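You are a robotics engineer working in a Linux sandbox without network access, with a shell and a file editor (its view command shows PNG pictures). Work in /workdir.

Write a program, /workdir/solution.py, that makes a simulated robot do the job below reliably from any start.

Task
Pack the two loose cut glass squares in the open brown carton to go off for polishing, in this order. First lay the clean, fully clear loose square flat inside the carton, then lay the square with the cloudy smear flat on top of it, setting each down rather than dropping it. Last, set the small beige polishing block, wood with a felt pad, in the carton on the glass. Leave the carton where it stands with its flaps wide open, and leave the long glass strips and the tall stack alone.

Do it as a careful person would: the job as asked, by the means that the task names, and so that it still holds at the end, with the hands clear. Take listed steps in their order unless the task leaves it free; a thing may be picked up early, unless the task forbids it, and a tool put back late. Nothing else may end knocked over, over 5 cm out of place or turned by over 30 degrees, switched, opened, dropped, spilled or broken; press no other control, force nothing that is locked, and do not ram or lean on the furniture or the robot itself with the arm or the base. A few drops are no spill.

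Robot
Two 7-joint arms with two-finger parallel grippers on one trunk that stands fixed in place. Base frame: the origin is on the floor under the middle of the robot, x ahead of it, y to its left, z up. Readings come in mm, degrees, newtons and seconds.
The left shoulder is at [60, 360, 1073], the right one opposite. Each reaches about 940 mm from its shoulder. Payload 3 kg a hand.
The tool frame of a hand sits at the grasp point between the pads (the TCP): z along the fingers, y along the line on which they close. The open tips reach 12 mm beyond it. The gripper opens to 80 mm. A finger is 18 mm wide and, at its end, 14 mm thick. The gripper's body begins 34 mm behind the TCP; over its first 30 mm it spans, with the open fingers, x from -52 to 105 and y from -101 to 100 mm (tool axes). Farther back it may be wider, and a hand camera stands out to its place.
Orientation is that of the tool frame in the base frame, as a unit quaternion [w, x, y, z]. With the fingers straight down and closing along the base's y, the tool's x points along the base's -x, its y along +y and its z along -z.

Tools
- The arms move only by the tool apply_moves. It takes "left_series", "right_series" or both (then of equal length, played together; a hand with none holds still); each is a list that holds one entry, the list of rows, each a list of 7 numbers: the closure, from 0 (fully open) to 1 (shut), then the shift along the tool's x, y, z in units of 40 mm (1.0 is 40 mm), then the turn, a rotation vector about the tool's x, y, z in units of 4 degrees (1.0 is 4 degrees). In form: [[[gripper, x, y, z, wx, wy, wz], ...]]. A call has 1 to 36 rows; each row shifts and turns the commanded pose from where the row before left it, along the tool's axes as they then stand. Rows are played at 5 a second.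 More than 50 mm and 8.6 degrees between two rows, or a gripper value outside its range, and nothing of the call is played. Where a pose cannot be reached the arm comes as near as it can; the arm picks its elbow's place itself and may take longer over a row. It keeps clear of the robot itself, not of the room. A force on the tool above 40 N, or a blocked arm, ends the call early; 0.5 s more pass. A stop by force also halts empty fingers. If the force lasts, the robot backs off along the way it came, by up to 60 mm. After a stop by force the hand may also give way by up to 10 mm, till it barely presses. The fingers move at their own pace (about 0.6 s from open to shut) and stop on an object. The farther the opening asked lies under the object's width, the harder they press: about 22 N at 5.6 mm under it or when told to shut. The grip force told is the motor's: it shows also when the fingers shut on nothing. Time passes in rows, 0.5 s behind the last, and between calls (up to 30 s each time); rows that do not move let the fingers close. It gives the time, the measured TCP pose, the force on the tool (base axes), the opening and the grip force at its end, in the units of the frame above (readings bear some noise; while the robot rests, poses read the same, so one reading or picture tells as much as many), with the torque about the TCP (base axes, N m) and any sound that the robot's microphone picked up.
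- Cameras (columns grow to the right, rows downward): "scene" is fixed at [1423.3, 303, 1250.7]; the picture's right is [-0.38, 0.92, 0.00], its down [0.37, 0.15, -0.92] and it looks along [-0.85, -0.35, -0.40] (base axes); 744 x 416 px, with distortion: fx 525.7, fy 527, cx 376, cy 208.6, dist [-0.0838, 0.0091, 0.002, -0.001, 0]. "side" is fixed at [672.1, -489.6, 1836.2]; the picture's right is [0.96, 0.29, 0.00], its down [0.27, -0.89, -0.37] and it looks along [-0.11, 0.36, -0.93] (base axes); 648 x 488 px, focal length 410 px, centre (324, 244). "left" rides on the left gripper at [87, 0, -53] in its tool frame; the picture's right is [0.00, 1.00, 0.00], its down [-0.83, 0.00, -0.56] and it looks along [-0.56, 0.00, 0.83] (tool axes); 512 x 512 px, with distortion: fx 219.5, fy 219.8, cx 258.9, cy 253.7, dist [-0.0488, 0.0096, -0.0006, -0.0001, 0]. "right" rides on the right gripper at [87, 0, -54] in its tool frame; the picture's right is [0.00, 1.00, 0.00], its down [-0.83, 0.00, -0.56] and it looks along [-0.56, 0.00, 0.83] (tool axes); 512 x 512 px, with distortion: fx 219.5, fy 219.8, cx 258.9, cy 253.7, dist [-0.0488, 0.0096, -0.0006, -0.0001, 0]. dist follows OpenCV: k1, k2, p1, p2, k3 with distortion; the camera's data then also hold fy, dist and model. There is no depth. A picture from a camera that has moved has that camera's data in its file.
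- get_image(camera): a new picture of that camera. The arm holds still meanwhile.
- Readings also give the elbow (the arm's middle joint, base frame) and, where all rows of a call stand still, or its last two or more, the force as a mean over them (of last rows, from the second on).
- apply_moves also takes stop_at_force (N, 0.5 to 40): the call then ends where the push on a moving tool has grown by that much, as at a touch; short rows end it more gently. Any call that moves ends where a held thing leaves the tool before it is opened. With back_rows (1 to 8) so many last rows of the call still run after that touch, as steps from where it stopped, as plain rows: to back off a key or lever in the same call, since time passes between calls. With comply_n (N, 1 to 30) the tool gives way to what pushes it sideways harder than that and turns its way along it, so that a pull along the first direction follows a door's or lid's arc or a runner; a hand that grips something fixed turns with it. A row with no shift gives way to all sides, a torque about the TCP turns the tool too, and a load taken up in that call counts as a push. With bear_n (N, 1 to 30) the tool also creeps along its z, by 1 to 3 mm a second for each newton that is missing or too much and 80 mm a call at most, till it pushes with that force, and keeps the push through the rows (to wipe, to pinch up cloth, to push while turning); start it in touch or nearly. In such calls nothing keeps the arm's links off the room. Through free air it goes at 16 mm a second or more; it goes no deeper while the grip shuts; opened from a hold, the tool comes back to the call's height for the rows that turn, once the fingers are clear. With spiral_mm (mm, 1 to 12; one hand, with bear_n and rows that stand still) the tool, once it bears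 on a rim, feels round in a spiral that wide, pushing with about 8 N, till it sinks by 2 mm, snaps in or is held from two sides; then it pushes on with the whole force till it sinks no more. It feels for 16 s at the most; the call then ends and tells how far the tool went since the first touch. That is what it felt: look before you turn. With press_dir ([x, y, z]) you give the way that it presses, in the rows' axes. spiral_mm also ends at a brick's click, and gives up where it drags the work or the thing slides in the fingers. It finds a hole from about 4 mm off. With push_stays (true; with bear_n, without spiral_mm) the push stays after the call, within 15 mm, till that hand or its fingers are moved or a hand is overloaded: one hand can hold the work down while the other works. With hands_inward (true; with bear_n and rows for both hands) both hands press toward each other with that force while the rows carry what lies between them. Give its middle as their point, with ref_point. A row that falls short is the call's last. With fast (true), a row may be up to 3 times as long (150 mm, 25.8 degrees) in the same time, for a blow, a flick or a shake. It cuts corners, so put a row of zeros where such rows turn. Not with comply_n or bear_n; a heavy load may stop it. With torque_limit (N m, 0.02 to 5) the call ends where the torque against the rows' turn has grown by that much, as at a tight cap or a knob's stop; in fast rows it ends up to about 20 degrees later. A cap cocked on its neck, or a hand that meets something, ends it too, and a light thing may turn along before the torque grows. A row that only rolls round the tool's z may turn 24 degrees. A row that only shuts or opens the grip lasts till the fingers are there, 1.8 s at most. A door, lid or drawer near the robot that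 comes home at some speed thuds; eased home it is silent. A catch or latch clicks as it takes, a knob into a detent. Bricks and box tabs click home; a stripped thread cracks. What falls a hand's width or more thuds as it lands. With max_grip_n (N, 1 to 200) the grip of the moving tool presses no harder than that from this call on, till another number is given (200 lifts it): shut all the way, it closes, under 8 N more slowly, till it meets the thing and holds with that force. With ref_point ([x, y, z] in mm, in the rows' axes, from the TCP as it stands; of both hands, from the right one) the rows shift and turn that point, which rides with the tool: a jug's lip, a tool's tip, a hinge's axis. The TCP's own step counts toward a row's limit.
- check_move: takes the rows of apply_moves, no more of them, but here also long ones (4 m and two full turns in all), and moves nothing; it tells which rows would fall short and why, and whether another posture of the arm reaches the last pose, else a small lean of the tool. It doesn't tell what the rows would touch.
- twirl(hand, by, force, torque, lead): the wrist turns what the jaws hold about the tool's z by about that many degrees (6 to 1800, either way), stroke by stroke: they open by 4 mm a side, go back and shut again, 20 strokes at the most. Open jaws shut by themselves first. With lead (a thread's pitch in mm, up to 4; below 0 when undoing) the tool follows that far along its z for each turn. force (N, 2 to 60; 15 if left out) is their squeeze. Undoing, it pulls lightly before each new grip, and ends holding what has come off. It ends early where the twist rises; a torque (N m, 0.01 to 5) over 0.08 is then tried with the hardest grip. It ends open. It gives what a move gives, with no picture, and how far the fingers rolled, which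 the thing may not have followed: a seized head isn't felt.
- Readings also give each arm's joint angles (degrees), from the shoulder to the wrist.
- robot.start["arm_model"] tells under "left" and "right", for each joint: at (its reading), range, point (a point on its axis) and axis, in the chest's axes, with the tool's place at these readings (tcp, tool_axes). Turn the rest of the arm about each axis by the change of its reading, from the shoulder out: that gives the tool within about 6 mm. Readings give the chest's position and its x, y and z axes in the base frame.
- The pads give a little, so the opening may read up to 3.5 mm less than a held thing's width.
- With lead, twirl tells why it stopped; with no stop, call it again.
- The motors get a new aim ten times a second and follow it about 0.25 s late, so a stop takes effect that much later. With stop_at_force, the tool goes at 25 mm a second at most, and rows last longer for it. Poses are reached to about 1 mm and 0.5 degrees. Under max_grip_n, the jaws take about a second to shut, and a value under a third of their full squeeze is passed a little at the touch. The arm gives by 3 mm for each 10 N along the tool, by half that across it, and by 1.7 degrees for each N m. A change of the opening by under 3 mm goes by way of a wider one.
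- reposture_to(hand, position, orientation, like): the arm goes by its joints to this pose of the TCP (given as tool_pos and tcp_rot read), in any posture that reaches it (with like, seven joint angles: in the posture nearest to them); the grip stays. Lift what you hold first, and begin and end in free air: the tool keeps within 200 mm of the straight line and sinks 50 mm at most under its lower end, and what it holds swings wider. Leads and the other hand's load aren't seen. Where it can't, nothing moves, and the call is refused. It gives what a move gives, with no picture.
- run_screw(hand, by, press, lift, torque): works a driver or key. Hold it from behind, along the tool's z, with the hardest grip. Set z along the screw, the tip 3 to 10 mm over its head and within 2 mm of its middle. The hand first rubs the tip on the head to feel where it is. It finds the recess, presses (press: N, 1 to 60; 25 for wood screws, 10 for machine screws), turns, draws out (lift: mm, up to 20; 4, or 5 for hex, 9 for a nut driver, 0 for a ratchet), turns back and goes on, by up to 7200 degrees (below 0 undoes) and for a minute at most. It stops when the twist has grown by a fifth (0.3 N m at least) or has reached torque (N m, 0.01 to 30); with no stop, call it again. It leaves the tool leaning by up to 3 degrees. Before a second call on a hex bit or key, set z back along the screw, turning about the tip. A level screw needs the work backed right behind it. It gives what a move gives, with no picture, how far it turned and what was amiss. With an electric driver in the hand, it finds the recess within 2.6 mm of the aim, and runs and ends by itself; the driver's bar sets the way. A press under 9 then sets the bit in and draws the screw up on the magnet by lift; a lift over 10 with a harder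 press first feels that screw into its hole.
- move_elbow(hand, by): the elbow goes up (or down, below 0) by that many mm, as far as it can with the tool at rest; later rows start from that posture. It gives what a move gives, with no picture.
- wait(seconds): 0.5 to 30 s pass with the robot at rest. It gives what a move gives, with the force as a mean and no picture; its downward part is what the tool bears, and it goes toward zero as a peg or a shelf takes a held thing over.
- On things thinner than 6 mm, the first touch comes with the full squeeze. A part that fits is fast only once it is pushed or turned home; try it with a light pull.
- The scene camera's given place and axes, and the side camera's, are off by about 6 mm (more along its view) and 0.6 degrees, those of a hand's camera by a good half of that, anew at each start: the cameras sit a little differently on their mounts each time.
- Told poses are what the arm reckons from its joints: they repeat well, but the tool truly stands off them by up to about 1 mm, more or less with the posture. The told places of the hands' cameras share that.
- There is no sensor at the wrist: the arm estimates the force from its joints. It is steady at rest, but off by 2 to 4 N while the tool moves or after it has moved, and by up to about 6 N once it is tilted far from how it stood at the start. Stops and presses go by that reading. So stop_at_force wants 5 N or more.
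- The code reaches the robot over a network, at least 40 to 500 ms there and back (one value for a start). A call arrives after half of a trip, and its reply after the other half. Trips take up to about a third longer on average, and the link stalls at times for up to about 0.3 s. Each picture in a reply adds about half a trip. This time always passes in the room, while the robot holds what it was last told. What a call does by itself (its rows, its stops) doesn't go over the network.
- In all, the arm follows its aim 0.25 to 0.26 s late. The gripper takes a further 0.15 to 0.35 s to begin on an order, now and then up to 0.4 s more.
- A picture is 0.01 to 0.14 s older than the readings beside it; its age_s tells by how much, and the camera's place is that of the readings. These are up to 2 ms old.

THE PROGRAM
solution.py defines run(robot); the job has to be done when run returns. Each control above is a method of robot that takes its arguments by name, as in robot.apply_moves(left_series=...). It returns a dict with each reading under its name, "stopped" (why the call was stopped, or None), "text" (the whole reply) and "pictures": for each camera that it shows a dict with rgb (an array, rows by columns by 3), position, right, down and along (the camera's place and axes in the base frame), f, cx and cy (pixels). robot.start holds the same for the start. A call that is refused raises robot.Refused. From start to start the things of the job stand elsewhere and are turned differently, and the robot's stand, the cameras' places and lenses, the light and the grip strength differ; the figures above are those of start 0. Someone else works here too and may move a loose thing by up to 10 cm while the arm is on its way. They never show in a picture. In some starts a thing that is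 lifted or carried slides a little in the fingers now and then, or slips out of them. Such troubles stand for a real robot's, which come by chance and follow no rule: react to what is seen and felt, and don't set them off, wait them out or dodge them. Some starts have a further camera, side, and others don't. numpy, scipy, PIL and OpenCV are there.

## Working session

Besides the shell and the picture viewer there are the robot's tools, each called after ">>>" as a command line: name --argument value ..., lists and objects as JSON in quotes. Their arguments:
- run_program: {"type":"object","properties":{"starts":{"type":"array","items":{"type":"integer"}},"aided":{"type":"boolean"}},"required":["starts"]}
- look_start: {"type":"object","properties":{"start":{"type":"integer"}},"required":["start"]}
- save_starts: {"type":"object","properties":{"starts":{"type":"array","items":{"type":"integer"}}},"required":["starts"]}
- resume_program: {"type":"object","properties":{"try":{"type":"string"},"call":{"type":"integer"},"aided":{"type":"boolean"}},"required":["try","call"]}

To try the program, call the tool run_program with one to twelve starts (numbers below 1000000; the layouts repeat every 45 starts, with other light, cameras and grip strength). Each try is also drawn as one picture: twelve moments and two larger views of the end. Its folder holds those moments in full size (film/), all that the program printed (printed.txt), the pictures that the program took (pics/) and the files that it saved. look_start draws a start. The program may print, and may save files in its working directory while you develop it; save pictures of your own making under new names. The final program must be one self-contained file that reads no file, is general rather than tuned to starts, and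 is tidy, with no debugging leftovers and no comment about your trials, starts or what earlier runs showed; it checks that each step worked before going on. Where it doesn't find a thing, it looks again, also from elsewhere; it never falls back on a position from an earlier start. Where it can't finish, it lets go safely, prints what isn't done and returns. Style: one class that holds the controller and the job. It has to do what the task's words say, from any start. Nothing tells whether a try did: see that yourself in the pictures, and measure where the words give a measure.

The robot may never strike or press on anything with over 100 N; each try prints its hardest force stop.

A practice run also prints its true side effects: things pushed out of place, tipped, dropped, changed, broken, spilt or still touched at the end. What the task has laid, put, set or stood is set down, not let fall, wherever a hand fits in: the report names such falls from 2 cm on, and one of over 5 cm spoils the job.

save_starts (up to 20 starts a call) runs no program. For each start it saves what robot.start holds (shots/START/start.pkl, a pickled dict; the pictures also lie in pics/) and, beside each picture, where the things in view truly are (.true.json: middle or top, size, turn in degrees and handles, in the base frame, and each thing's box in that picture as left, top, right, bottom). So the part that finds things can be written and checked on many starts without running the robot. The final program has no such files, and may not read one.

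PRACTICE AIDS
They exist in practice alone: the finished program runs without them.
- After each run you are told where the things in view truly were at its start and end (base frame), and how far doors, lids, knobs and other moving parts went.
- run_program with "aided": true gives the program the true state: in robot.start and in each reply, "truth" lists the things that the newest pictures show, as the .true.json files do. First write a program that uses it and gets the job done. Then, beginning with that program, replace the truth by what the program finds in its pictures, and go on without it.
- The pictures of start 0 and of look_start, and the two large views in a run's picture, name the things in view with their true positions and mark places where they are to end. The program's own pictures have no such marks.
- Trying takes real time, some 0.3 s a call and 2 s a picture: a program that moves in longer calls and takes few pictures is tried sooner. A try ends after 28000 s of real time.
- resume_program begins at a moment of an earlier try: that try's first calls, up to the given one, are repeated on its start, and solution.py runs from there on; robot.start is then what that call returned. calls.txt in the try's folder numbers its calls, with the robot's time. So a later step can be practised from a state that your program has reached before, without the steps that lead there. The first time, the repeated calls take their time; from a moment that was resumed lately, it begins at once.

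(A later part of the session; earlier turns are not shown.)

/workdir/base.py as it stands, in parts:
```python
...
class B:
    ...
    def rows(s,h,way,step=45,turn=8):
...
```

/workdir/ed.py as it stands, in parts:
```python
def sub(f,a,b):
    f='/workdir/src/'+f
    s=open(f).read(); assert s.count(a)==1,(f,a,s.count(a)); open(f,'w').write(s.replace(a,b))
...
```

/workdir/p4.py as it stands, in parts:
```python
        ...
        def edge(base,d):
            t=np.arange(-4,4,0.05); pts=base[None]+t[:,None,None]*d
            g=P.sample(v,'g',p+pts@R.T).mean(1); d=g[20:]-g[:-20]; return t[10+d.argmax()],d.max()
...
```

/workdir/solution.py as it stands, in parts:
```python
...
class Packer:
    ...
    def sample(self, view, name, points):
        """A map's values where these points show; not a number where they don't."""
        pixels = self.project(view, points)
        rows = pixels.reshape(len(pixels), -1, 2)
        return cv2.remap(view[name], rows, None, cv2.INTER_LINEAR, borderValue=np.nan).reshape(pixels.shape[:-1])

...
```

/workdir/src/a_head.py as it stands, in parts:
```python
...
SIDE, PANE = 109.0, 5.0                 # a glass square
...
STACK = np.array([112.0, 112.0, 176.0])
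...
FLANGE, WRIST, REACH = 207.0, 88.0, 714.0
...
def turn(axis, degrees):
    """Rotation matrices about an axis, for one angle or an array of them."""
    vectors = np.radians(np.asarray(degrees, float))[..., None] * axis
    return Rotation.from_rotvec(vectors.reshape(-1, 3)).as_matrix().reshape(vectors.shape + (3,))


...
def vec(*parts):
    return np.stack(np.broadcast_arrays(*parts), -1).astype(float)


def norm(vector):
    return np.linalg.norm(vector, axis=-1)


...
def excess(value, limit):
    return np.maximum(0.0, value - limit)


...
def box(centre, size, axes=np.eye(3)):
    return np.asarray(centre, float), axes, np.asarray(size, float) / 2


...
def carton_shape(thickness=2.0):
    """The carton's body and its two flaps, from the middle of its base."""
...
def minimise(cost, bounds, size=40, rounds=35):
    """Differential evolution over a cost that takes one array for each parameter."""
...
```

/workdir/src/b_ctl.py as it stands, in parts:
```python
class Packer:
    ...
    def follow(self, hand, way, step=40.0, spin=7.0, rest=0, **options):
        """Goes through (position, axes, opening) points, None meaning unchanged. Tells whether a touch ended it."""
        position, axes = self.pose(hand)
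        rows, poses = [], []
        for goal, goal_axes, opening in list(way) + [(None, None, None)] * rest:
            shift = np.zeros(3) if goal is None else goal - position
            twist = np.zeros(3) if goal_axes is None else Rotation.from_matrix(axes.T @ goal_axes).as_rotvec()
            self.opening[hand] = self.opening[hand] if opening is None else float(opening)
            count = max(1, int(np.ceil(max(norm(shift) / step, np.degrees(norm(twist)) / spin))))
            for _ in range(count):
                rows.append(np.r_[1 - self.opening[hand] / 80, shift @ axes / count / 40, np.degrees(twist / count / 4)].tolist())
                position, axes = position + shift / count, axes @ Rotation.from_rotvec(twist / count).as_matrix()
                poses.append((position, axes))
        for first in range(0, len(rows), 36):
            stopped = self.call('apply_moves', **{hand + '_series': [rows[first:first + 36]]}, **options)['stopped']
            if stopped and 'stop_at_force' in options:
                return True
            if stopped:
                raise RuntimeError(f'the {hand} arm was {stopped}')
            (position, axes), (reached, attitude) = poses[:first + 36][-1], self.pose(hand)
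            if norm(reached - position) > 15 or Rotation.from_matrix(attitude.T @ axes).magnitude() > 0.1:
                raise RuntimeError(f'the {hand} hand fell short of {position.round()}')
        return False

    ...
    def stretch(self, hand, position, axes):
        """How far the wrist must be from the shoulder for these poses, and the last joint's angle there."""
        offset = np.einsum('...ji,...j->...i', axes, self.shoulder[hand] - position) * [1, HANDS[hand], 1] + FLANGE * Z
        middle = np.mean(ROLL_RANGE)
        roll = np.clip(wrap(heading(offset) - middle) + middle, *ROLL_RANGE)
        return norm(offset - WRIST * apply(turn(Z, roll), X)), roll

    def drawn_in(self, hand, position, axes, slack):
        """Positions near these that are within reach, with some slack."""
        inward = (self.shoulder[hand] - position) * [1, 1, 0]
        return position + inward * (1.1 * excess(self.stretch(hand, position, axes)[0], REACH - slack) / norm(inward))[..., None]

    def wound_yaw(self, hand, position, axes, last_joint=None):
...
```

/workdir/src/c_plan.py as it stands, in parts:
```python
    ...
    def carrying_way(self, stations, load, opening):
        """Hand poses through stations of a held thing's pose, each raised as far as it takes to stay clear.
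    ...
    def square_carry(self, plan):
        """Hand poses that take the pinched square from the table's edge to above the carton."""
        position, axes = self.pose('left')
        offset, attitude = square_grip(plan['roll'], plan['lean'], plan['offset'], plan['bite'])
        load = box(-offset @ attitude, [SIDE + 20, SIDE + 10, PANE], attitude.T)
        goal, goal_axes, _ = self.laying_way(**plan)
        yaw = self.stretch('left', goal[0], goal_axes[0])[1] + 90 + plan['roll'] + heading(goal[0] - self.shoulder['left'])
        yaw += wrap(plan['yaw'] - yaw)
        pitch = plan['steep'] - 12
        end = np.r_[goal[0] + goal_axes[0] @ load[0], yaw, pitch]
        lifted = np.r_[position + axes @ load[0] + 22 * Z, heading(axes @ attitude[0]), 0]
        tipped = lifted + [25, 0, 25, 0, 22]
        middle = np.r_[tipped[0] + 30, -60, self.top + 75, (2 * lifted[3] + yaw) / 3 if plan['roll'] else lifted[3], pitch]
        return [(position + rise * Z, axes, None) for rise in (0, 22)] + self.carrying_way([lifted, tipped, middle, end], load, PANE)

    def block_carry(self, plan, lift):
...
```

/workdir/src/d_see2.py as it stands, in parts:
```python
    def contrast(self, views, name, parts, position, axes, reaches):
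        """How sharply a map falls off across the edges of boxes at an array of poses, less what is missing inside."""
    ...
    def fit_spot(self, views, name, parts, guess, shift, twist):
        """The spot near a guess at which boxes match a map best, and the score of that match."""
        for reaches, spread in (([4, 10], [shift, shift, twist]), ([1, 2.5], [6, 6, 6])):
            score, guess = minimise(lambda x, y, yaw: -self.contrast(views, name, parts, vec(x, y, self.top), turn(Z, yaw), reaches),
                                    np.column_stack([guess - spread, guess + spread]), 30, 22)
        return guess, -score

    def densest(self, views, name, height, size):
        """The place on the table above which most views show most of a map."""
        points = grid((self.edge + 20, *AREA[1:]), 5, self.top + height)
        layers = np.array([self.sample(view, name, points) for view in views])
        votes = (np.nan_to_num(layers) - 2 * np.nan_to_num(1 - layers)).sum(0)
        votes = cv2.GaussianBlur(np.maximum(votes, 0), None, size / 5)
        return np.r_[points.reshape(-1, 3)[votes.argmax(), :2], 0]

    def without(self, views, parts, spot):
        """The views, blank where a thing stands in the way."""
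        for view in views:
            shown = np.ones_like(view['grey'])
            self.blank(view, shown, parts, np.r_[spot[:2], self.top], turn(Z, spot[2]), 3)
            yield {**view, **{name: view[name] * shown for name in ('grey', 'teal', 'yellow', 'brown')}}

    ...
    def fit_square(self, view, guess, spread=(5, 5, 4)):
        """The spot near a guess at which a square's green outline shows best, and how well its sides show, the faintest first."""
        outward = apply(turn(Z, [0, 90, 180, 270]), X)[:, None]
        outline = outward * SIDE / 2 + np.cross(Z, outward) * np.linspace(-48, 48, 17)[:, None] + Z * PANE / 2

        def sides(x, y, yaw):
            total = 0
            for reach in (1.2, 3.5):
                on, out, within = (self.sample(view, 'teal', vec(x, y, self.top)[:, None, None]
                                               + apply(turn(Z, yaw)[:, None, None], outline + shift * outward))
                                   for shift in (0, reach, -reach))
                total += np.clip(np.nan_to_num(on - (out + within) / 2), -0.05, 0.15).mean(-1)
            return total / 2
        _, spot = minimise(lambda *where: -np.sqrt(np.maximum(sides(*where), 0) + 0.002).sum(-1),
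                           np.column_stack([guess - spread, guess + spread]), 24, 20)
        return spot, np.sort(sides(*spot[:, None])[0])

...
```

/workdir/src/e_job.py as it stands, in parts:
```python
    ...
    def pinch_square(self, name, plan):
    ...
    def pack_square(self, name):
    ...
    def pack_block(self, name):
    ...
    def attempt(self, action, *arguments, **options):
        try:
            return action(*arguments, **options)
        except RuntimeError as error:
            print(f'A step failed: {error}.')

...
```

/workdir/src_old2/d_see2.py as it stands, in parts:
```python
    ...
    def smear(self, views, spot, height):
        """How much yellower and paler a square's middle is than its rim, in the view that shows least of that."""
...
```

```bash
cd /workdir && sed -n 800,1184p solution.py
```

```text
        paler, yellower = (np.median(self.sample(view, name, points).reshape(2, -1), -1) @ [1, -1] for name in ('grey', 'yellow'))
        return None if np.isnan(paler) else ORDER[int(yellower > 0.017 and paler > 0.05)]

    def find_strips(self, views):
        """Boxes round the green lines that belong to no loose square."""
        points = grid((self.edge + 8, 950, *AREA[2:]), 1.5, self.top + PANE / 2)
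        teal = cv2.GaussianBlur(self.plan_view(views, 'teal', points), None, 1.3)
        lines = cv2.morphologyEx(teal, cv2.MORPH_TOPHAT, np.ones((9, 9))) > 0.022
        for spot in self.squares.values():
            lines &= np.abs((points - np.r_[spot[:2], 0]) @ turn(Z, spot[2]))[..., :2].max(-1) > SIDE / 2 + 7
        labels, _ = ndimage.label(lines, np.ones((3, 3)))
        strips = []
        for index, where in enumerate(ndimage.find_objects(labels), 1):
            centre, size, yaw = cv2.minAreaRect(points[where][labels[where] == index, :2].astype(np.float32))
            if max(size) > 50:
                strips.append(self.on_table([*centre, yaw], [*size, PANE]))
        return strips

    def band_widths(self, view, rays):
        """How wide the green band that starts between the fingers looks along rays in the tool's middle plane."""
        step = 0.002
        points = self.camera(view)[0] + 100 * (rays[:, None] + np.arange(-0.24, 0.24, step)[:, None] * Y) @ view['pose'][1].T
        green = np.nan_to_num(self.sample(view, 'green', points))
        patches, _ = ndimage.label(ndimage.binary_opening(cv2.blur(green, (3, 3)) > 0.5, np.ones((3, 7))))
        between = patches[40:70, 60:-60]
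        band = patches == np.bincount(between[between > 0], minlength=2)[1:].argmax() + 1
        slopes = ndimage.gaussian_filter(np.nan_to_num(self.sample(view, 'band', points)), (2, 1.5), (0, 1))
        near = ndimage.maximum_filter1d(band, 9, 1)
        near[:, [0, -1]] = False
        sides = np.clip([(slopes * near).argmax(1), (slopes * near).argmin(1)], 1, band.shape[1] - 2)
        first, second = (side + summit([slopes[np.arange(len(rays)), side + k] for k in (-1, 0, 1)]) for side in sides)
        rough = step * band.sum(1)
        return np.select([rough < 0.024, rough < 0.14], [0, step * np.maximum(second - first, 1)], np.nan)

    def measure_grip(self, view, plan):
        """The lean, offset and bite of the pinched square. It shows edge on, as a band that is wider where it is nearer."""
        eye = self.mount['left'][0] * [1, 0, 1]
        rays = apply(turn(Y, np.arange(-np.degrees(np.arctan2(eye[0] - 22, -34 - eye[2])), 14, 0.25)), Z)
        widths = self.band_widths(view, rays)
        planned = np.array([plan['lean'], plan['offset'], plan['bite']])

        def cost(lean, offset, bite, gain):
            position, attitude = square_grip(plan['roll'], lean, offset, bite)
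            origin, directions = (position + attitude @ eye)[:, None, :2], (rays @ np.swapaxes(attitude, 1, 2))[..., :2] + 1e-9
            enter = ((-np.sign(directions) * SIDE / 2 - origin) / directions).max(-1)
            leave = ((np.sign(directions) * SIDE / 2 - origin) / directions).min(-1)
            expected = np.where(enter < leave, gain[:, None] * PANE / np.maximum(enter, 10), 0)
            misfit = np.nanmean(np.minimum(np.abs(expected - widths), np.where(expected * widths > 0, 0.006, 0.015)), -1)
            return 1e4 * misfit + 0.3 * np.abs(lean - planned[0]) + 0.5 * np.abs(offset - planned[1]) + 20 * np.abs(gain - 1)

        return minimise(cost, [*np.column_stack([planned - [25, 20, 25], planned + [25, 20, 10]]), (0.88, 1.12)], 30, 45)[1][:3]

    # ------------------------------------------------------------------ finding things

    def overlook(self, hand, nearer=0):
        """Three views of one side of the table."""
        views = []
        for x, y, z, yaw in OVERLOOKS[hand]:
            self.swing(hand, self.chest + [x - nearer, y, z], turn(Z, yaw + nearer / 3) @ DOWN, 80)
            views.append(self.look(hand))
        return views

    def bearing(self, hand, spot):
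        return heading(spot[:2] - self.shoulder[hand][:2])

    def look_at(self, hand, spot, yaw):
        """A view of a spot from above, looking along yaw. The hand leans outward as far as its reach demands."""
        bearing = self.bearing(hand, spot)
        last_joint = np.clip(wrap(HANDS[hand] * (yaw - bearing) + 45) - 45, ROLL_RANGE[0] + 20, ROLL_RANGE[1] - 20)
        axes = turn(Z, bearing) @ turn(Y, -np.arange(0, 44, 3.0)) @ turn(Z, HANDS[hand] * last_joint) @ DOWN
        position = np.r_[spot[:2], self.top] - apply(axes, self.mount[hand][0] + (300 if hand == 'left' else 200) * GAZE)
        index = np.argmin(excess(self.stretch(hand, position, axes)[0], REACH - 15))
        self.swing(hand, position[index], axes[index], 80)
        return self.look(hand)

    def survey(self):
        """Finds the table and what stands on it."""
        views = self.overlook('right') + self.overlook('left')
        self.calibrate(views)
        views = [self.with_maps(view) for view in views]
        self.edge = self.find_edge(views)
        self.find_carton(views[3:])
        self.stack, score = self.fit_spot(views[3:], 'green', [box(STACK * Z / 2, STACK)], self.densest(views[3:], 'green', 60, 30), 60, 45)
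        self.fixtures = [self.on_table(self.stack, STACK + 8)] if score > 0.03 else []
        self.find_block(views[3:])
        self.find_squares(views, set(ORDER[:2]))
        self.fixtures += self.find_strips(self.unhidden(views))

    def unhidden(self, views):
        """The views without the carton and the stack."""
        return list(self.without(self.without(views, carton_shape(), self.carton), [box(STACK * Z / 2, STACK + 12)], self.stack))

    def find_carton(self, views):
        for nearer in (70, None):
            spot, score = self.fit_spot(views, 'brown', carton_shape(), self.densest(views, 'brown', 70, 45), 60, 90)
            if score > 0.07:
                break
            if nearer is None:
                raise RuntimeError('the carton was not found')
            views = self.overlook('left', nearer)
        self.carton = spot if self.carton is None else np.r_[spot[:2], self.carton[2] + wrap(spot[2] - self.carton[2], 180)]

    def block_in(self, views):
        views = self.unhidden(views)
        return self.fit_spot(views, 'brown', WOOD, self.densest(views, 'brown', 22, 15), 40, 90)

    def find_block(self, views):
        for nearer in (0, 70, None):
            spot, score = self.block_in(views)
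            if score > (0.04 if len(views) > 1 else 0.1):
                self.block = spot
                return
            if nearer is None:
                raise RuntimeError('the block was not found')
            views = self.overlook('left', nearer)

    def block_is_there(self, view):
        """Whether a close view agrees with where the block was, as far as no flap hides it."""
        face = np.r_[self.block[:2], self.top] + grid((-40, 41, -22, 23), 4, BLOCK[2]) @ turn(Z, self.block[2]).T
        spot, score = self.block_in([view])
        return (np.mean(self.sample(self.unhidden([view])[0], 'brown', face) < 0.3) < 0.15
                and (score < 0.2 or norm((spot - self.block)[:2]) < 10))

    def squares_in(self, view, near):
        """The loose squares that a close view shows round a spot, by name."""
        found = {}
        for score, spot in self.square_candidates([view], np.repeat(near[:2], 2) + [-190, 190, -190, 190])[:3]:
            spot, sides = self.fit_square(view, spot)
            name = self.square_name(view, spot)
            if name and score > 0.013 and sides[1] > 0.02 and not self.runs_on(view, spot):
                found.setdefault(name, spot)
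        return found

    def find_squares(self, views, names):
        """Takes a close look at the likely places till the named squares are found."""
        missing = set(names)
        for nearer in (70, None):
            for _, spot in self.square_candidates(self.unhidden(views), (self.edge - 60, 950, -700, 700))[:4]:
                hand = 'left' if spot[1] > 60 else 'right'
                found = self.squares_in(self.unhidden([self.look_at(hand, spot, 0)])[0], spot)
                self.squares.update({name: found[name] for name in missing & set(found)})
                missing -= set(found)
                if not missing:
                    return
            if nearer is None:
                raise RuntimeError(f'the {" and the ".join(sorted(missing))} could not be found')
            views = self.overlook('right', nearer) + self.overlook('left', nearer)

    def find_square(self, name):
        """Looks at a square where it last was, and all over the table if it is gone."""
        spot = self.squares.pop(name, None)
        for yaw in () if spot is None else (0, 35):
            found = self.squares_in(self.look_at('right', spot, yaw), spot)
            self.squares.update({other: found[other] for other in found if other not in self.packed})
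            if name in found:
                return
        self.find_squares(self.overlook('right') + self.overlook('left'), {name})

    def carton_in(self, view):
        """The carton's spot in a close view that may show a held square, or None if it isn't near where it was."""
        held = cv2.dilate((cv2.blur(view['green'], (3, 3)) > 0.4).astype(np.uint8), np.ones((7, 7)))
        view = dict(view, brown=np.where(held, np.float32('nan'), view['brown']))
        spot, score = self.fit_spot([view], 'brown', carton_shape(), self.carton, 15, 8)
        return spot if score > 0.08 and norm((spot - self.carton)[:2]) < 13 else None

    def look_into_carton(self, aside):
        for _ in range(2):
            far = norm(self.carton[:2] - self.shoulder['left'][:2]) > 790
            yaw = self.bearing('left', self.carton) - 170 if far else self.carton[2] + self.end
            view = self.look_at('left', self.carton, yaw + aside)
            spot = self.carton_in(view)
            if spot is not None:
                self.carton = spot
                return view
            self.find_carton(self.overlook('left'))
        raise RuntimeError('the carton was not found')

    def shows_packed(self, view, name):
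        """Whether a view shows a thing on the carton's floor.

        The clear square shows by its green edges, the other by its pale smear, the block as brown that is as bright as the smear.
        """
        points = np.r_[self.carton[:2], self.top] + grid((-68, 69, -60, 61), 1, FLOOR + PANE) @ turn(Z, self.carton[2]).T
        teal, yellow, grey = (self.sample(view, map_name, points) for map_name in ('teal', 'yellow', 'grey'))
        if name == ORDER[0]:
            return np.sum(teal > -0.1) > 100
        if name == ORDER[1]:
            return ndimage.binary_opening(yellow - teal < 0.25, np.ones((15, 15))).sum() > 1200
        middle = np.s_[18:-18, 12:-12]
        return np.sum((yellow - teal > 0.4)[middle] & (grey[middle] > np.nanpercentile(grey[middle], 90) - 0.2)) > 1200

    # ------------------------------------------------------------------ the job

    def slide(self, hand, points, axes, opening, depth, is_there):
        """Sets the finger tips on a thing at the first pose and draws it along the others, aiming depth deeper.

        Returns how far the hand took it. A stop only ends the stroke, as a look follows anyway.
        """
        self.swing(hand, points[0] + 60 * Z, axes[0], opening)
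        self.move(hand, points[0] + 8 * Z, step=18)
        if self.shift(hand, -13 * Z, step=1.5, stop_at_force=6) and is_there(self.look(hand)):
            drop = (self.pose(hand)[0] - points[0] - depth) * Z
            with suppress(RuntimeError):
                self.follow(hand, [(point + drop, attitude, None) for point, attitude in zip(points, axes)], step=6, spin=2, rest=1)
        self.shift(hand, 55 * Z, step=15)
        return (self.pose(hand)[0] - points[0]) * [1, 1, 0]

    def bring_to_edge(self, name, plan):
        """Slides a square till it overhangs the table's edge as the planned pinch needs it."""
        def is_there(view):
            spot, sides = self.fit_square(view, way[0], (9, 9, 6))
            return sides[2] > 0.02 and norm((spot - way[0])[:2]) < 6

        for _ in range(8):
            self.find_square(name)
            way = self.plan_slide(name, plan)
            if way is None:
                return self.park('right')
            self.squares[name] = way[0] + self.slide('right', *self.plan_touch(way), SPREAD, 6, is_there)
        raise RuntimeError(f'the {name} could not be slid to the edge')

    def check_hold(self, name):
        if abs(self.readings['left_opening'] + 0.5 - (BLOCK[1] if name == 'block' else PANE)) > 2.5:
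            raise RuntimeError(f'the {name} is not between the fingers')

    def pinch_square(self, name, plan):
        position, axes = self.pinch_pose(self.squares[name], plan)
        before = position - 50 * axes[:, 2]
        self.reposture('left', before + 190 * Z, axes, PINCH_POSTURE - [0, 0, 0, 0, 0, 0, plan['roll']])
        self.move('left', before, axes, 30, step=30)
        if self.move('left', position, step=10, stop_at_force=8):
            raise RuntimeError(f'the fingers met something on their way to the {name}')
        self.move('left', opening=0, rest=3)
        self.check_hold(name)

    def regrip(self, name, plan, view):
        """The plan for a square as it now lies in the fingers."""
        self.check_hold(name)
        cost, plan = self.plan_laying([plan['yaw']], [plan['roll']], self.measure_grip(view, plan))
        if cost > 75:
            raise RuntimeError(f'the {name} lies badly in the fingers')
        return plan

    def stand_square(self, name, plan):
        """Lowers the held square into the carton till its foot is on the floor, and returns the plan as it then is."""
        view = self.look('left')
        if self.carton_in(view) is None:
            raise RuntimeError('the carton is not where it was')
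        plan = self.regrip(name, plan, view)
        position, axes, _ = self.laying_way(**plan)
        self.way_back += [(position[i], axes[i], None) for i in range(3)]
        self.move('left', position[0], axes[0], step=15)
        touched = self.move('left', position[1], axes[1], step=5, spin=2, stop_at_force=6)
        self.check_hold(name)
        if touched:
            raise RuntimeError(f'the {name} met the rim')
        plan.update(zip(('lean', 'offset', 'bite'), self.measure_grip(self.look('left'), plan)))
        position, axes, _ = self.laying_way(**plan)
        ahead = turn(Z, plan['yaw']) @ X
        if not self.move('left', position[2] - 6 * ahead + 6 * Z, axes[2], step=5, spin=2, stop_at_force=6):
            self.follow('left', [(position[2] + 1.5 * ahead + rise * Z, None, None) for rise in (3, -1)], step=1.5, stop_at_force=6)
        self.check_hold(name)
        if self.pose('left')[0][2] > position[2, 2] + 16:
            raise RuntimeError(f'the {name} did not get down to the floor of the carton')
        return plan

    def lower_square(self, plan):
        """Lets the standing square's upper edge down on one finger."""
        position, axes, gap = self.laying_way(**plan)
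        position += turn(Z, plan['yaw']) @ X
        self.move('left', opening=gap[3], rest=2)
        self.way_back = []
        self.follow('left', zip(position[4:], axes[4:], gap[4:]), step=3, spin=2)
        self.shift('left', -10 * axes[-1][:, 2], step=1.5)

    def pack_square(self, name):
        yaws = [self.carton[2] + self.end] if self.packed else [self.carton[2], self.carton[2] + 180]
        _, plan = self.plan_laying(yaws, (0, 180))
        self.end = plan['yaw'] - self.carton[2]
        self.park('left')
        self.bring_to_edge(name, plan)
        self.pinch_square(name, plan)
        self.way_back = way = self.square_carry(plan)
        self.follow('left', way[1:2], step=10)
        self.follow('left', way[2:6], rest=1)
        self.regrip(name, plan, self.look('left'))
        self.follow('left', way[6:], rest=1)
        self.lower_square(self.stand_square(name, plan))

    def reach_block(self):
        """Brings the open hand over the block, after drawing it out if it lies too tightly. Returns the plan and the lift."""
        free_cost, free = self.plan_setting()
        for _ in range(5):
            self.find_block([self.look_at('left', self.block, heading(self.carton - self.block))])
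            cost, plan = self.plan_setting(self.block)
            if cost > free_cost + 5:
                points, axes, opening = self.plan_block_slide(self.block_grip(*free[:3]))
                self.block = self.block + self.slide('left', points, [axes] * len(points), opening, 4, self.block_is_there)
                continue
            grip = self.block_grip(*plan[:3])
            end = min((0, 180), key=lambda end: self.picking_cost(self.block[None], grip, end)[0])
            position, axes = self.picking_way(self.block, grip, end)
            self.swing('left', position[-1], axes[-1], 80)
            self.move('left', position[1], step=25, rest=1)
            if self.block_is_there(self.look('left')):
                return plan, (position, axes)
            self.move('left', position[-1], step=25)
        raise RuntimeError('the block could not be reached')

    def pack_block(self, name):
        plan, lift = self.reach_block()
        if self.move('left', lift[0][0], step=8, stop_at_force=8):
            raise RuntimeError('the fingers met something on their way to the block')
        self.move('left', opening=0, rest=3)
        self.way_back = way = self.block_carry(plan, lift)
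        self.check_hold(name)
        self.follow('left', way[1:], step=25, rest=1)
        self.check_hold(name)
        position, axes, *_ = self.setting_way(*plan)
        if not self.follow('left', [(position[1], axes[1], None), (position[0] + 5 * Z, axes[0], None)], step=5, stop_at_force=6):
            self.move('left', position[0] - 2 * Z, axes[0], step=1.2, stop_at_force=6)
        self.check_hold(name)
        if self.pose('left')[0][2] > position[0, 2] + 20:
            raise RuntimeError('the block did not get down to the glass')
        self.move('left', opening=BLOCK[1] + 9, rest=3)
        self.way_back = []
        self.follow('left', [(position[1], None, None), (position[-1], None, None)], step=10)

    def put_back(self):
        """Takes what the left hand still holds back the way that it came, and sets it down."""
        way, self.way_back = self.way_back, []
        if way and self.readings['left_opening'] > 2:
            nearest = np.argmin([norm(position - self.pose('left')[0]) for position, _, _ in way])
            with suppress(RuntimeError):
                self.follow('left', way[nearest:0:-1], step=20)
            self.shift('left', (way[0][0] - self.pose('left')[0] - 1) * Z, step=2, stop_at_force=6)
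            self.move('left', opening=min(80, self.readings['left_opening'] + 22), rest=3)

    def withdraw(self):
        """Empties the hands and takes them back and up, clear of everything."""
        self.attempt(self.put_back)
        for hand in HANDS:
            position, axes = self.pose(hand)
            if position[2] < self.top + 110:
                for point in position - 30 * axes[:, 2], position - 50 * axes[:, 2] + 80 * Z:
                    self.attempt(self.move, hand, self.drawn_in(hand, point, axes, 0), step=15)
        for hand in HANDS:
            if hand == 'right' or self.pose(hand)[0][1] < -50:
                self.attempt(self.park, hand)

    def is_packed(self, name):
        return any(self.shows_packed(self.look_into_carton(aside), name) for aside in (0, 40))

    def attempt(self, action, *arguments, **options):
        try:
            return action(*arguments, **options)
        except RuntimeError as error:
            print(f'A step failed: {error}.')

    def pack(self, name):
        """Packs one thing, and tries again till the carton is seen to hold it."""
        for _ in range(8):
            self.attempt(self.pack_block if name == 'block' else self.pack_square, name)
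            self.withdraw()
            if self.attempt(self.is_packed, name):
                self.packed.append(name)
                self.squares.pop(name, None)
                return
        raise RuntimeError(f'the {name} could not be packed')

    def run(self):
        try:
            self.survey()
            self.look_into_carton(0)
            for name in ORDER:
                self.pack(name)
        except RuntimeError as error:
            print(f'Stopped, as {error}. Not packed: {", ".join(ORDER[len(self.packed):])}.')
        for hand in HANDS:
            with suppress(RuntimeError):
                self.park(hand)


def run(robot):
    Packer(robot).run()
```

```bash
cd /workdir && cat ed.py && awk 'length>128 {print FILENAME":"FNR": "length}' src/[a-e]*.py && tail -n 4 src/a_head.py | cat -A | cut -c1-80 && head -n 4 src/b_ctl.py | cat -A | cut -c1-80; for f in b_ctl c_plan d_see d_see2 d_see3 e_job; do echo "== $f"; head -n 2 src/$f.py | cut -c1-90 | cat -A; echo ...; tail -n 2 src/$f.py | cut -c1-90| cat -A; done
```

```text
def sub(f,a,b):
    f='/workdir/src/'+f
    s=open(f).read(); assert s.count(a)==1,(f,a,s.count(a)); open(f,'w').write(s.replace(a,b))
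def between(f,a,b,new):
    f='/workdir/src/'+f
    s=open(f).read(); i=s.index(a); j=s.index(b,i+1) if b else len(s); open(f,'w').write(s[:i]+new+s[j:])
src/b_ctl.py:44: 130
src/b_ctl.py:80: 129
src/c_plan.py:185: 133
src/d_see2.py:14: 133
src/d_see2.py:72: 130
src/d_see2.py:102: 130
src/d_see3.py:32: 140
src/d_see3.py:40: 129
src/d_see3.py:130: 130
src/e_job.py:14: 132
src/e_job.py:71: 132
src/e_job.py:130: 130
        pool[better], costs[better] = trial[better], trial_costs[better]$
    return costs.min(), pool[costs.argmin()]$
$
$
$
class Packer:$
    """The controller and the job. A step that did not work raises a RuntimeErro
$
== b_ctl
$
class Packer:$
...
        except RuntimeError:$
            self.reposture(hand, position, DOWN, self.robot.start[hand + '_joint angles'])$
== c_plan
    # ------------------------------------------------------------------ planning$
$
...
        return position[::6], axes, found[0]$
$
== d_see
    # ------------------------------------------------------------------ cameras$
$
...
            teal, yellow = np.median(tints[:, np.abs(tints).max(0) < 0.12], -1)$
            self.balance[hand] = self.balance[hand] * [1 + teal, 1, 1 + yellow]$
== d_see2
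$
    def contrast(self, views, name, parts, position, axes, reaches):$
...
$
        return minimise(cost, [*np.column_stack([planned - [25, 20, 25], planned + [25, 20$
== d_see3
$
    # ------------------------------------------------------------------ finding things$
...
        middle = np.s_[18:-18, 12:-12]$
        return np.sum((yellow - teal > 0.4)[middle] & (grey[middle] > np.nanpercentile(gre$
== e_job
$
    # ------------------------------------------------------------------ the job$
...
            with suppress(RuntimeError):$
                self.park(hand)$
```

```bash
cd /workdir && cp -r src src_old4 && cp solution.py sol_before.py && cat > pol.py <<'EOF'
from ed import sub
s=open('src/a_head.py').read().rstrip('\n')+'\n\n'; open('src/a_head.py','w').write(s)
s=open('src/b_ctl.py').read().rstrip('\n')+'\n\n'; open('src/b_ctl.py','w').write(s)
sub('b_ctl.py',"""                rows.append(np.r_[1 - self.opening[hand] / 80, shift @ axes / count / 40, np.degrees(twist / count / 4)].tolist())
""","""                closure = 1 - self.opening[hand] / 80
                rows.append(np.r_[closure, shift @ axes / count / 40, np.degrees(twist / count / 4)].tolist())
""")
sub('b_ctl.py',"""        return position + inward * (1.1 * excess(self.stretch(hand, position, axes)[0], REACH - slack) / norm(inward))[..., None]
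""","""        too_far = excess(self.stretch(hand, position, axes)[0], REACH - slack)
        return position + inward * (1.1 * too_far / norm(inward))[..., None]
""")
sub('c_plan.py',"""        return [(position + rise * Z, axes, None) for rise in (0, 22)] + self.carrying_way([lifted, tipped, middle, end], load, PANE)
""","""        return ([(position + rise * Z, axes, None) for rise in (0, 22)]
                + self.carrying_way([lifted, tipped, middle, end], load, PANE))
""")
sub('d_see2.py',"""        for reaches, spread in (([4, 10], [shift, shift, twist]), ([1, 2.5], [6, 6, 6])):
            score, guess = minimise(lambda x, y, yaw: -self.contrast(views, name, parts, vec(x, y, self.top), turn(Z, yaw), reaches),
                                    np.column_stack([guess - spread, guess + spread]), 30, 22)
""","""        for reaches, spread in (([4, 10], [shift, shift, twist]), ([1, 2.5], [6, 6, 6])):
            def cost(x, y, yaw):
                return -self.contrast(views, name, parts, vec(x, y, self.top), turn(Z, yaw), reaches)
            score, guess = minimise(cost, np.column_stack([guess - spread, guess + spread]), 30, 22)
""")
sub('d_see2.py',"The spot near a guess at which a square's green outline shows best, and how well its sides show, the faintest first.",
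 "The spot near a guess where a square's green outline shows best, and how well each side shows, faintest first.")
sub('d_see2.py',"""        paler, yellower = (np.median(self.sample(view, name, points).reshape(2, -1), -1) @ [1, -1] for name in ('grey', 'yellow'))
""","""        paler, yellower = (np.median(self.sample(view, name, points).reshape(2, -1), -1) @ [1, -1]
                           for name in ('grey', 'yellow'))
""")
sub('d_see2.py',"""        return minimise(cost, [*np.column_stack([planned - [25, 20, 25], planned + [25, 20, 10]]), (0.88, 1.12)], 30, 45)[1][:3]
""","""        bounds = np.column_stack([planned - [25, 20, 25], planned + [25, 20, 10]])
        return minimise(cost, [*bounds, (0.88, 1.12)], 30, 45)[1][:3]
""")
sub('d_see3.py',"""        self.stack, score = self.fit_spot(views[3:], 'green', [box(STACK * Z / 2, STACK)], self.densest(views[3:], 'green', 60, 30), 60, 45)
""","""        guess = self.densest(views[3:], 'green', 60, 30)
        self.stack, score = self.fit_spot(views[3:], 'green', [box(STACK * Z / 2, STACK)], guess, 60, 45)
""")
sub('d_see3.py',"""        return list(self.without(self.without(views, carton_shape(), self.carton), [box(STACK * Z / 2, STACK + 12)], self.stack))
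""","""        views = self.without(views, carton_shape(), self.carton)
        return list(self.without(views, [box(STACK * Z / 2, STACK + 12)], self.stack))
""")
sub('d_see3.py',"The clear square shows by its green edges, the other by its pale smear, the block as brown that is as bright as the smear.",
 "The clear square shows by its green edges, the other by its pale smear, the block as brown as bright as the smear.")
sub('e_job.py',"""            with suppress(RuntimeError):
                self.follow(hand, [(point + drop, attitude, None) for point, attitude in zip(points, axes)], step=6, spin=2, rest=1)
""","""            stroke = [(point + drop, attitude, None) for point, attitude in zip(points, axes)]
            with suppress(RuntimeError):
                self.follow(hand, stroke, step=6, spin=2, rest=1)
""")
sub('e_job.py',"""            self.follow('left', [(position[2] + 1.5 * ahead + rise * Z, None, None) for rise in (3, -1)], step=1.5, stop_at_force=6)
""","""            rest_of_way = [(position[2] + 1.5 * ahead + rise * Z, None, None) for rise in (3, -1)]
            self.follow('left', rest_of_way, step=1.5, stop_at_force=6)
""")
sub('e_job.py',"""        if not self.follow('left', [(position[1], axes[1], None), (position[0] + 5 * Z, axes[0], None)], step=5, stop_at_force=6):
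""","""        descent = [(position[1], axes[1], None), (position[0] + 5 * Z, axes[0], None)]
        if not self.follow('left', descent, step=5, stop_at_force=6):
""")
sub('e_job.py',"""    def pinch_square(self, name, plan):
""","""    def pinch_square(self, name, plan):
        \"\"\"Takes a square by the part that overhangs the table's edge.\"\"\"
""")
sub('e_job.py',"""    def pack_square(self, name):
""","""    def pack_square(self, name):
        \"\"\"Slides a square to the edge, carries it over and lays it in the carton; both go in from the same end.\"\"\"
""")
sub('e_job.py',"""    def pack_block(self, name):
""","""    def pack_block(self, name):
        \"\"\"Picks up the block and lowers it into the carton till it touches the glass.\"\"\"
""")
sub('e_job.py',"""    def attempt(self, action, *arguments, **options):
""","""    def attempt(self, action, *arguments, **options):
        \"\"\"The result of a step, or None if it failed.\"\"\"
""")
EOF
python3 pol.py && ./build.sh z_final.py && wc -l solution.py && awk 'length>128 {print FNR": "length}' solution.py; diff sol_before.py solution.py | head -120; python3 -m pyflakes solution.py 2>&1 | head
```

```text
1199 solution.py
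171d170
< 
214c213,214
<                 rows.append(np.r_[1 - self.opening[hand] / 80, shift @ axes / count / 40, np.degrees(twist / count / 4)].tolist())
---
>                 closure = 1 - self.opening[hand] / 80
>                 rows.append(np.r_[closure, shift @ axes / count / 40, np.degrees(twist / count / 4)].tolist())
250c250,251
<         return position + inward * (1.1 * excess(self.stretch(hand, position, axes)[0], REACH - slack) / norm(inward))[..., None]
---
>         too_far = excess(self.stretch(hand, position, axes)[0], REACH - slack)
>         return position + inward * (1.1 * too_far / norm(inward))[..., None]
277a279
> 
462c464,465
<         return [(position + rise * Z, axes, None) for rise in (0, 22)] + self.carrying_way([lifted, tipped, middle, end], load, PANE)
---
>         return ([(position + rise * Z, axes, None) for rise in (0, 22)]
>                 + self.carrying_way([lifted, tipped, middle, end], load, PANE))
712,713c715,717
<             score, guess = minimise(lambda x, y, yaw: -self.contrast(views, name, parts, vec(x, y, self.top), turn(Z, yaw), reaches),
<                                     np.column_stack([guess - spread, guess + spread]), 30, 22)
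---
>             def cost(x, y, yaw):
>                 return -self.contrast(views, name, parts, vec(x, y, self.top), turn(Z, yaw), reaches)
>             score, guess = minimise(cost, np.column_stack([guess - spread, guess + spread]), 30, 22)
770c774
<         """The spot near a guess at which a square's green outline shows best, and how well its sides show, the faintest first."""
---
>         """The spot near a guess where a square's green outline shows best, and how well each side shows, faintest first."""
800c804,805
<         paler, yellower = (np.median(self.sample(view, name, points).reshape(2, -1), -1) @ [1, -1] for name in ('grey', 'yellow'))
---
>         paler, yellower = (np.median(self.sample(view, name, points).reshape(2, -1), -1) @ [1, -1]
>                            for name in ('grey', 'yellow'))
850c855,856
<         return minimise(cost, [*np.column_stack([planned - [25, 20, 25], planned + [25, 20, 10]]), (0.88, 1.12)], 30, 45)[1][:3]
---
>         bounds = np.column_stack([planned - [25, 20, 25], planned + [25, 20, 10]])
>         return minimise(cost, [*bounds, (0.88, 1.12)], 30, 45)[1][:3]
882c888,889
<         self.stack, score = self.fit_spot(views[3:], 'green', [box(STACK * Z / 2, STACK)], self.densest(views[3:], 'green', 60, 30), 60, 45)
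---
>         guess = self.densest(views[3:], 'green', 60, 30)
>         self.stack, score = self.fit_spot(views[3:], 'green', [box(STACK * Z / 2, STACK)], guess, 60, 45)
890c897,898
<         return list(self.without(self.without(views, carton_shape(), self.carton), [box(STACK * Z / 2, STACK + 12)], self.stack))
---
>         views = self.without(views, carton_shape(), self.carton)
>         return list(self.without(views, [box(STACK * Z / 2, STACK + 12)], self.stack))
980c988
<         The clear square shows by its green edges, the other by its pale smear, the block as brown that is as bright as the smear.
---
>         The clear square shows by its green edges, the other by its pale smear, the block as brown as bright as the smear.
1001a1010
>             stroke = [(point + drop, attitude, None) for point, attitude in zip(points, axes)]
1003c1012
<                 self.follow(hand, [(point + drop, attitude, None) for point, attitude in zip(points, axes)], step=6, spin=2, rest=1)
---
>                 self.follow(hand, stroke, step=6, spin=2, rest=1)
1025a1035
>         """Takes a square by the part that overhangs the table's edge."""
1060c1070,1071
<             self.follow('left', [(position[2] + 1.5 * ahead + rise * Z, None, None) for rise in (3, -1)], step=1.5, stop_at_force=6)
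---
>             rest_of_way = [(position[2] + 1.5 * ahead + rise * Z, None, None) for rise in (3, -1)]
>             self.follow('left', rest_of_way, step=1.5, stop_at_force=6)
1075a1087
>         """Slides a square to the edge, carries it over and lays it in the carton; both go in from the same end."""
1109a1122
>         """Picks up the block and lowers it into the carton till it touches the glass."""
1119c1132,1133
<         if not self.follow('left', [(position[1], axes[1], None), (position[0] + 5 * Z, axes[0], None)], step=5, stop_at_force=6):
---
>         descent = [(position[1], axes[1], None), (position[0] + 5 * Z, axes[0], None)]
>         if not self.follow('left', descent, step=5, stop_at_force=6):
1153a1168
>         """The result of a step, or None if it failed."""
python3.13: No module named pyflakes
```

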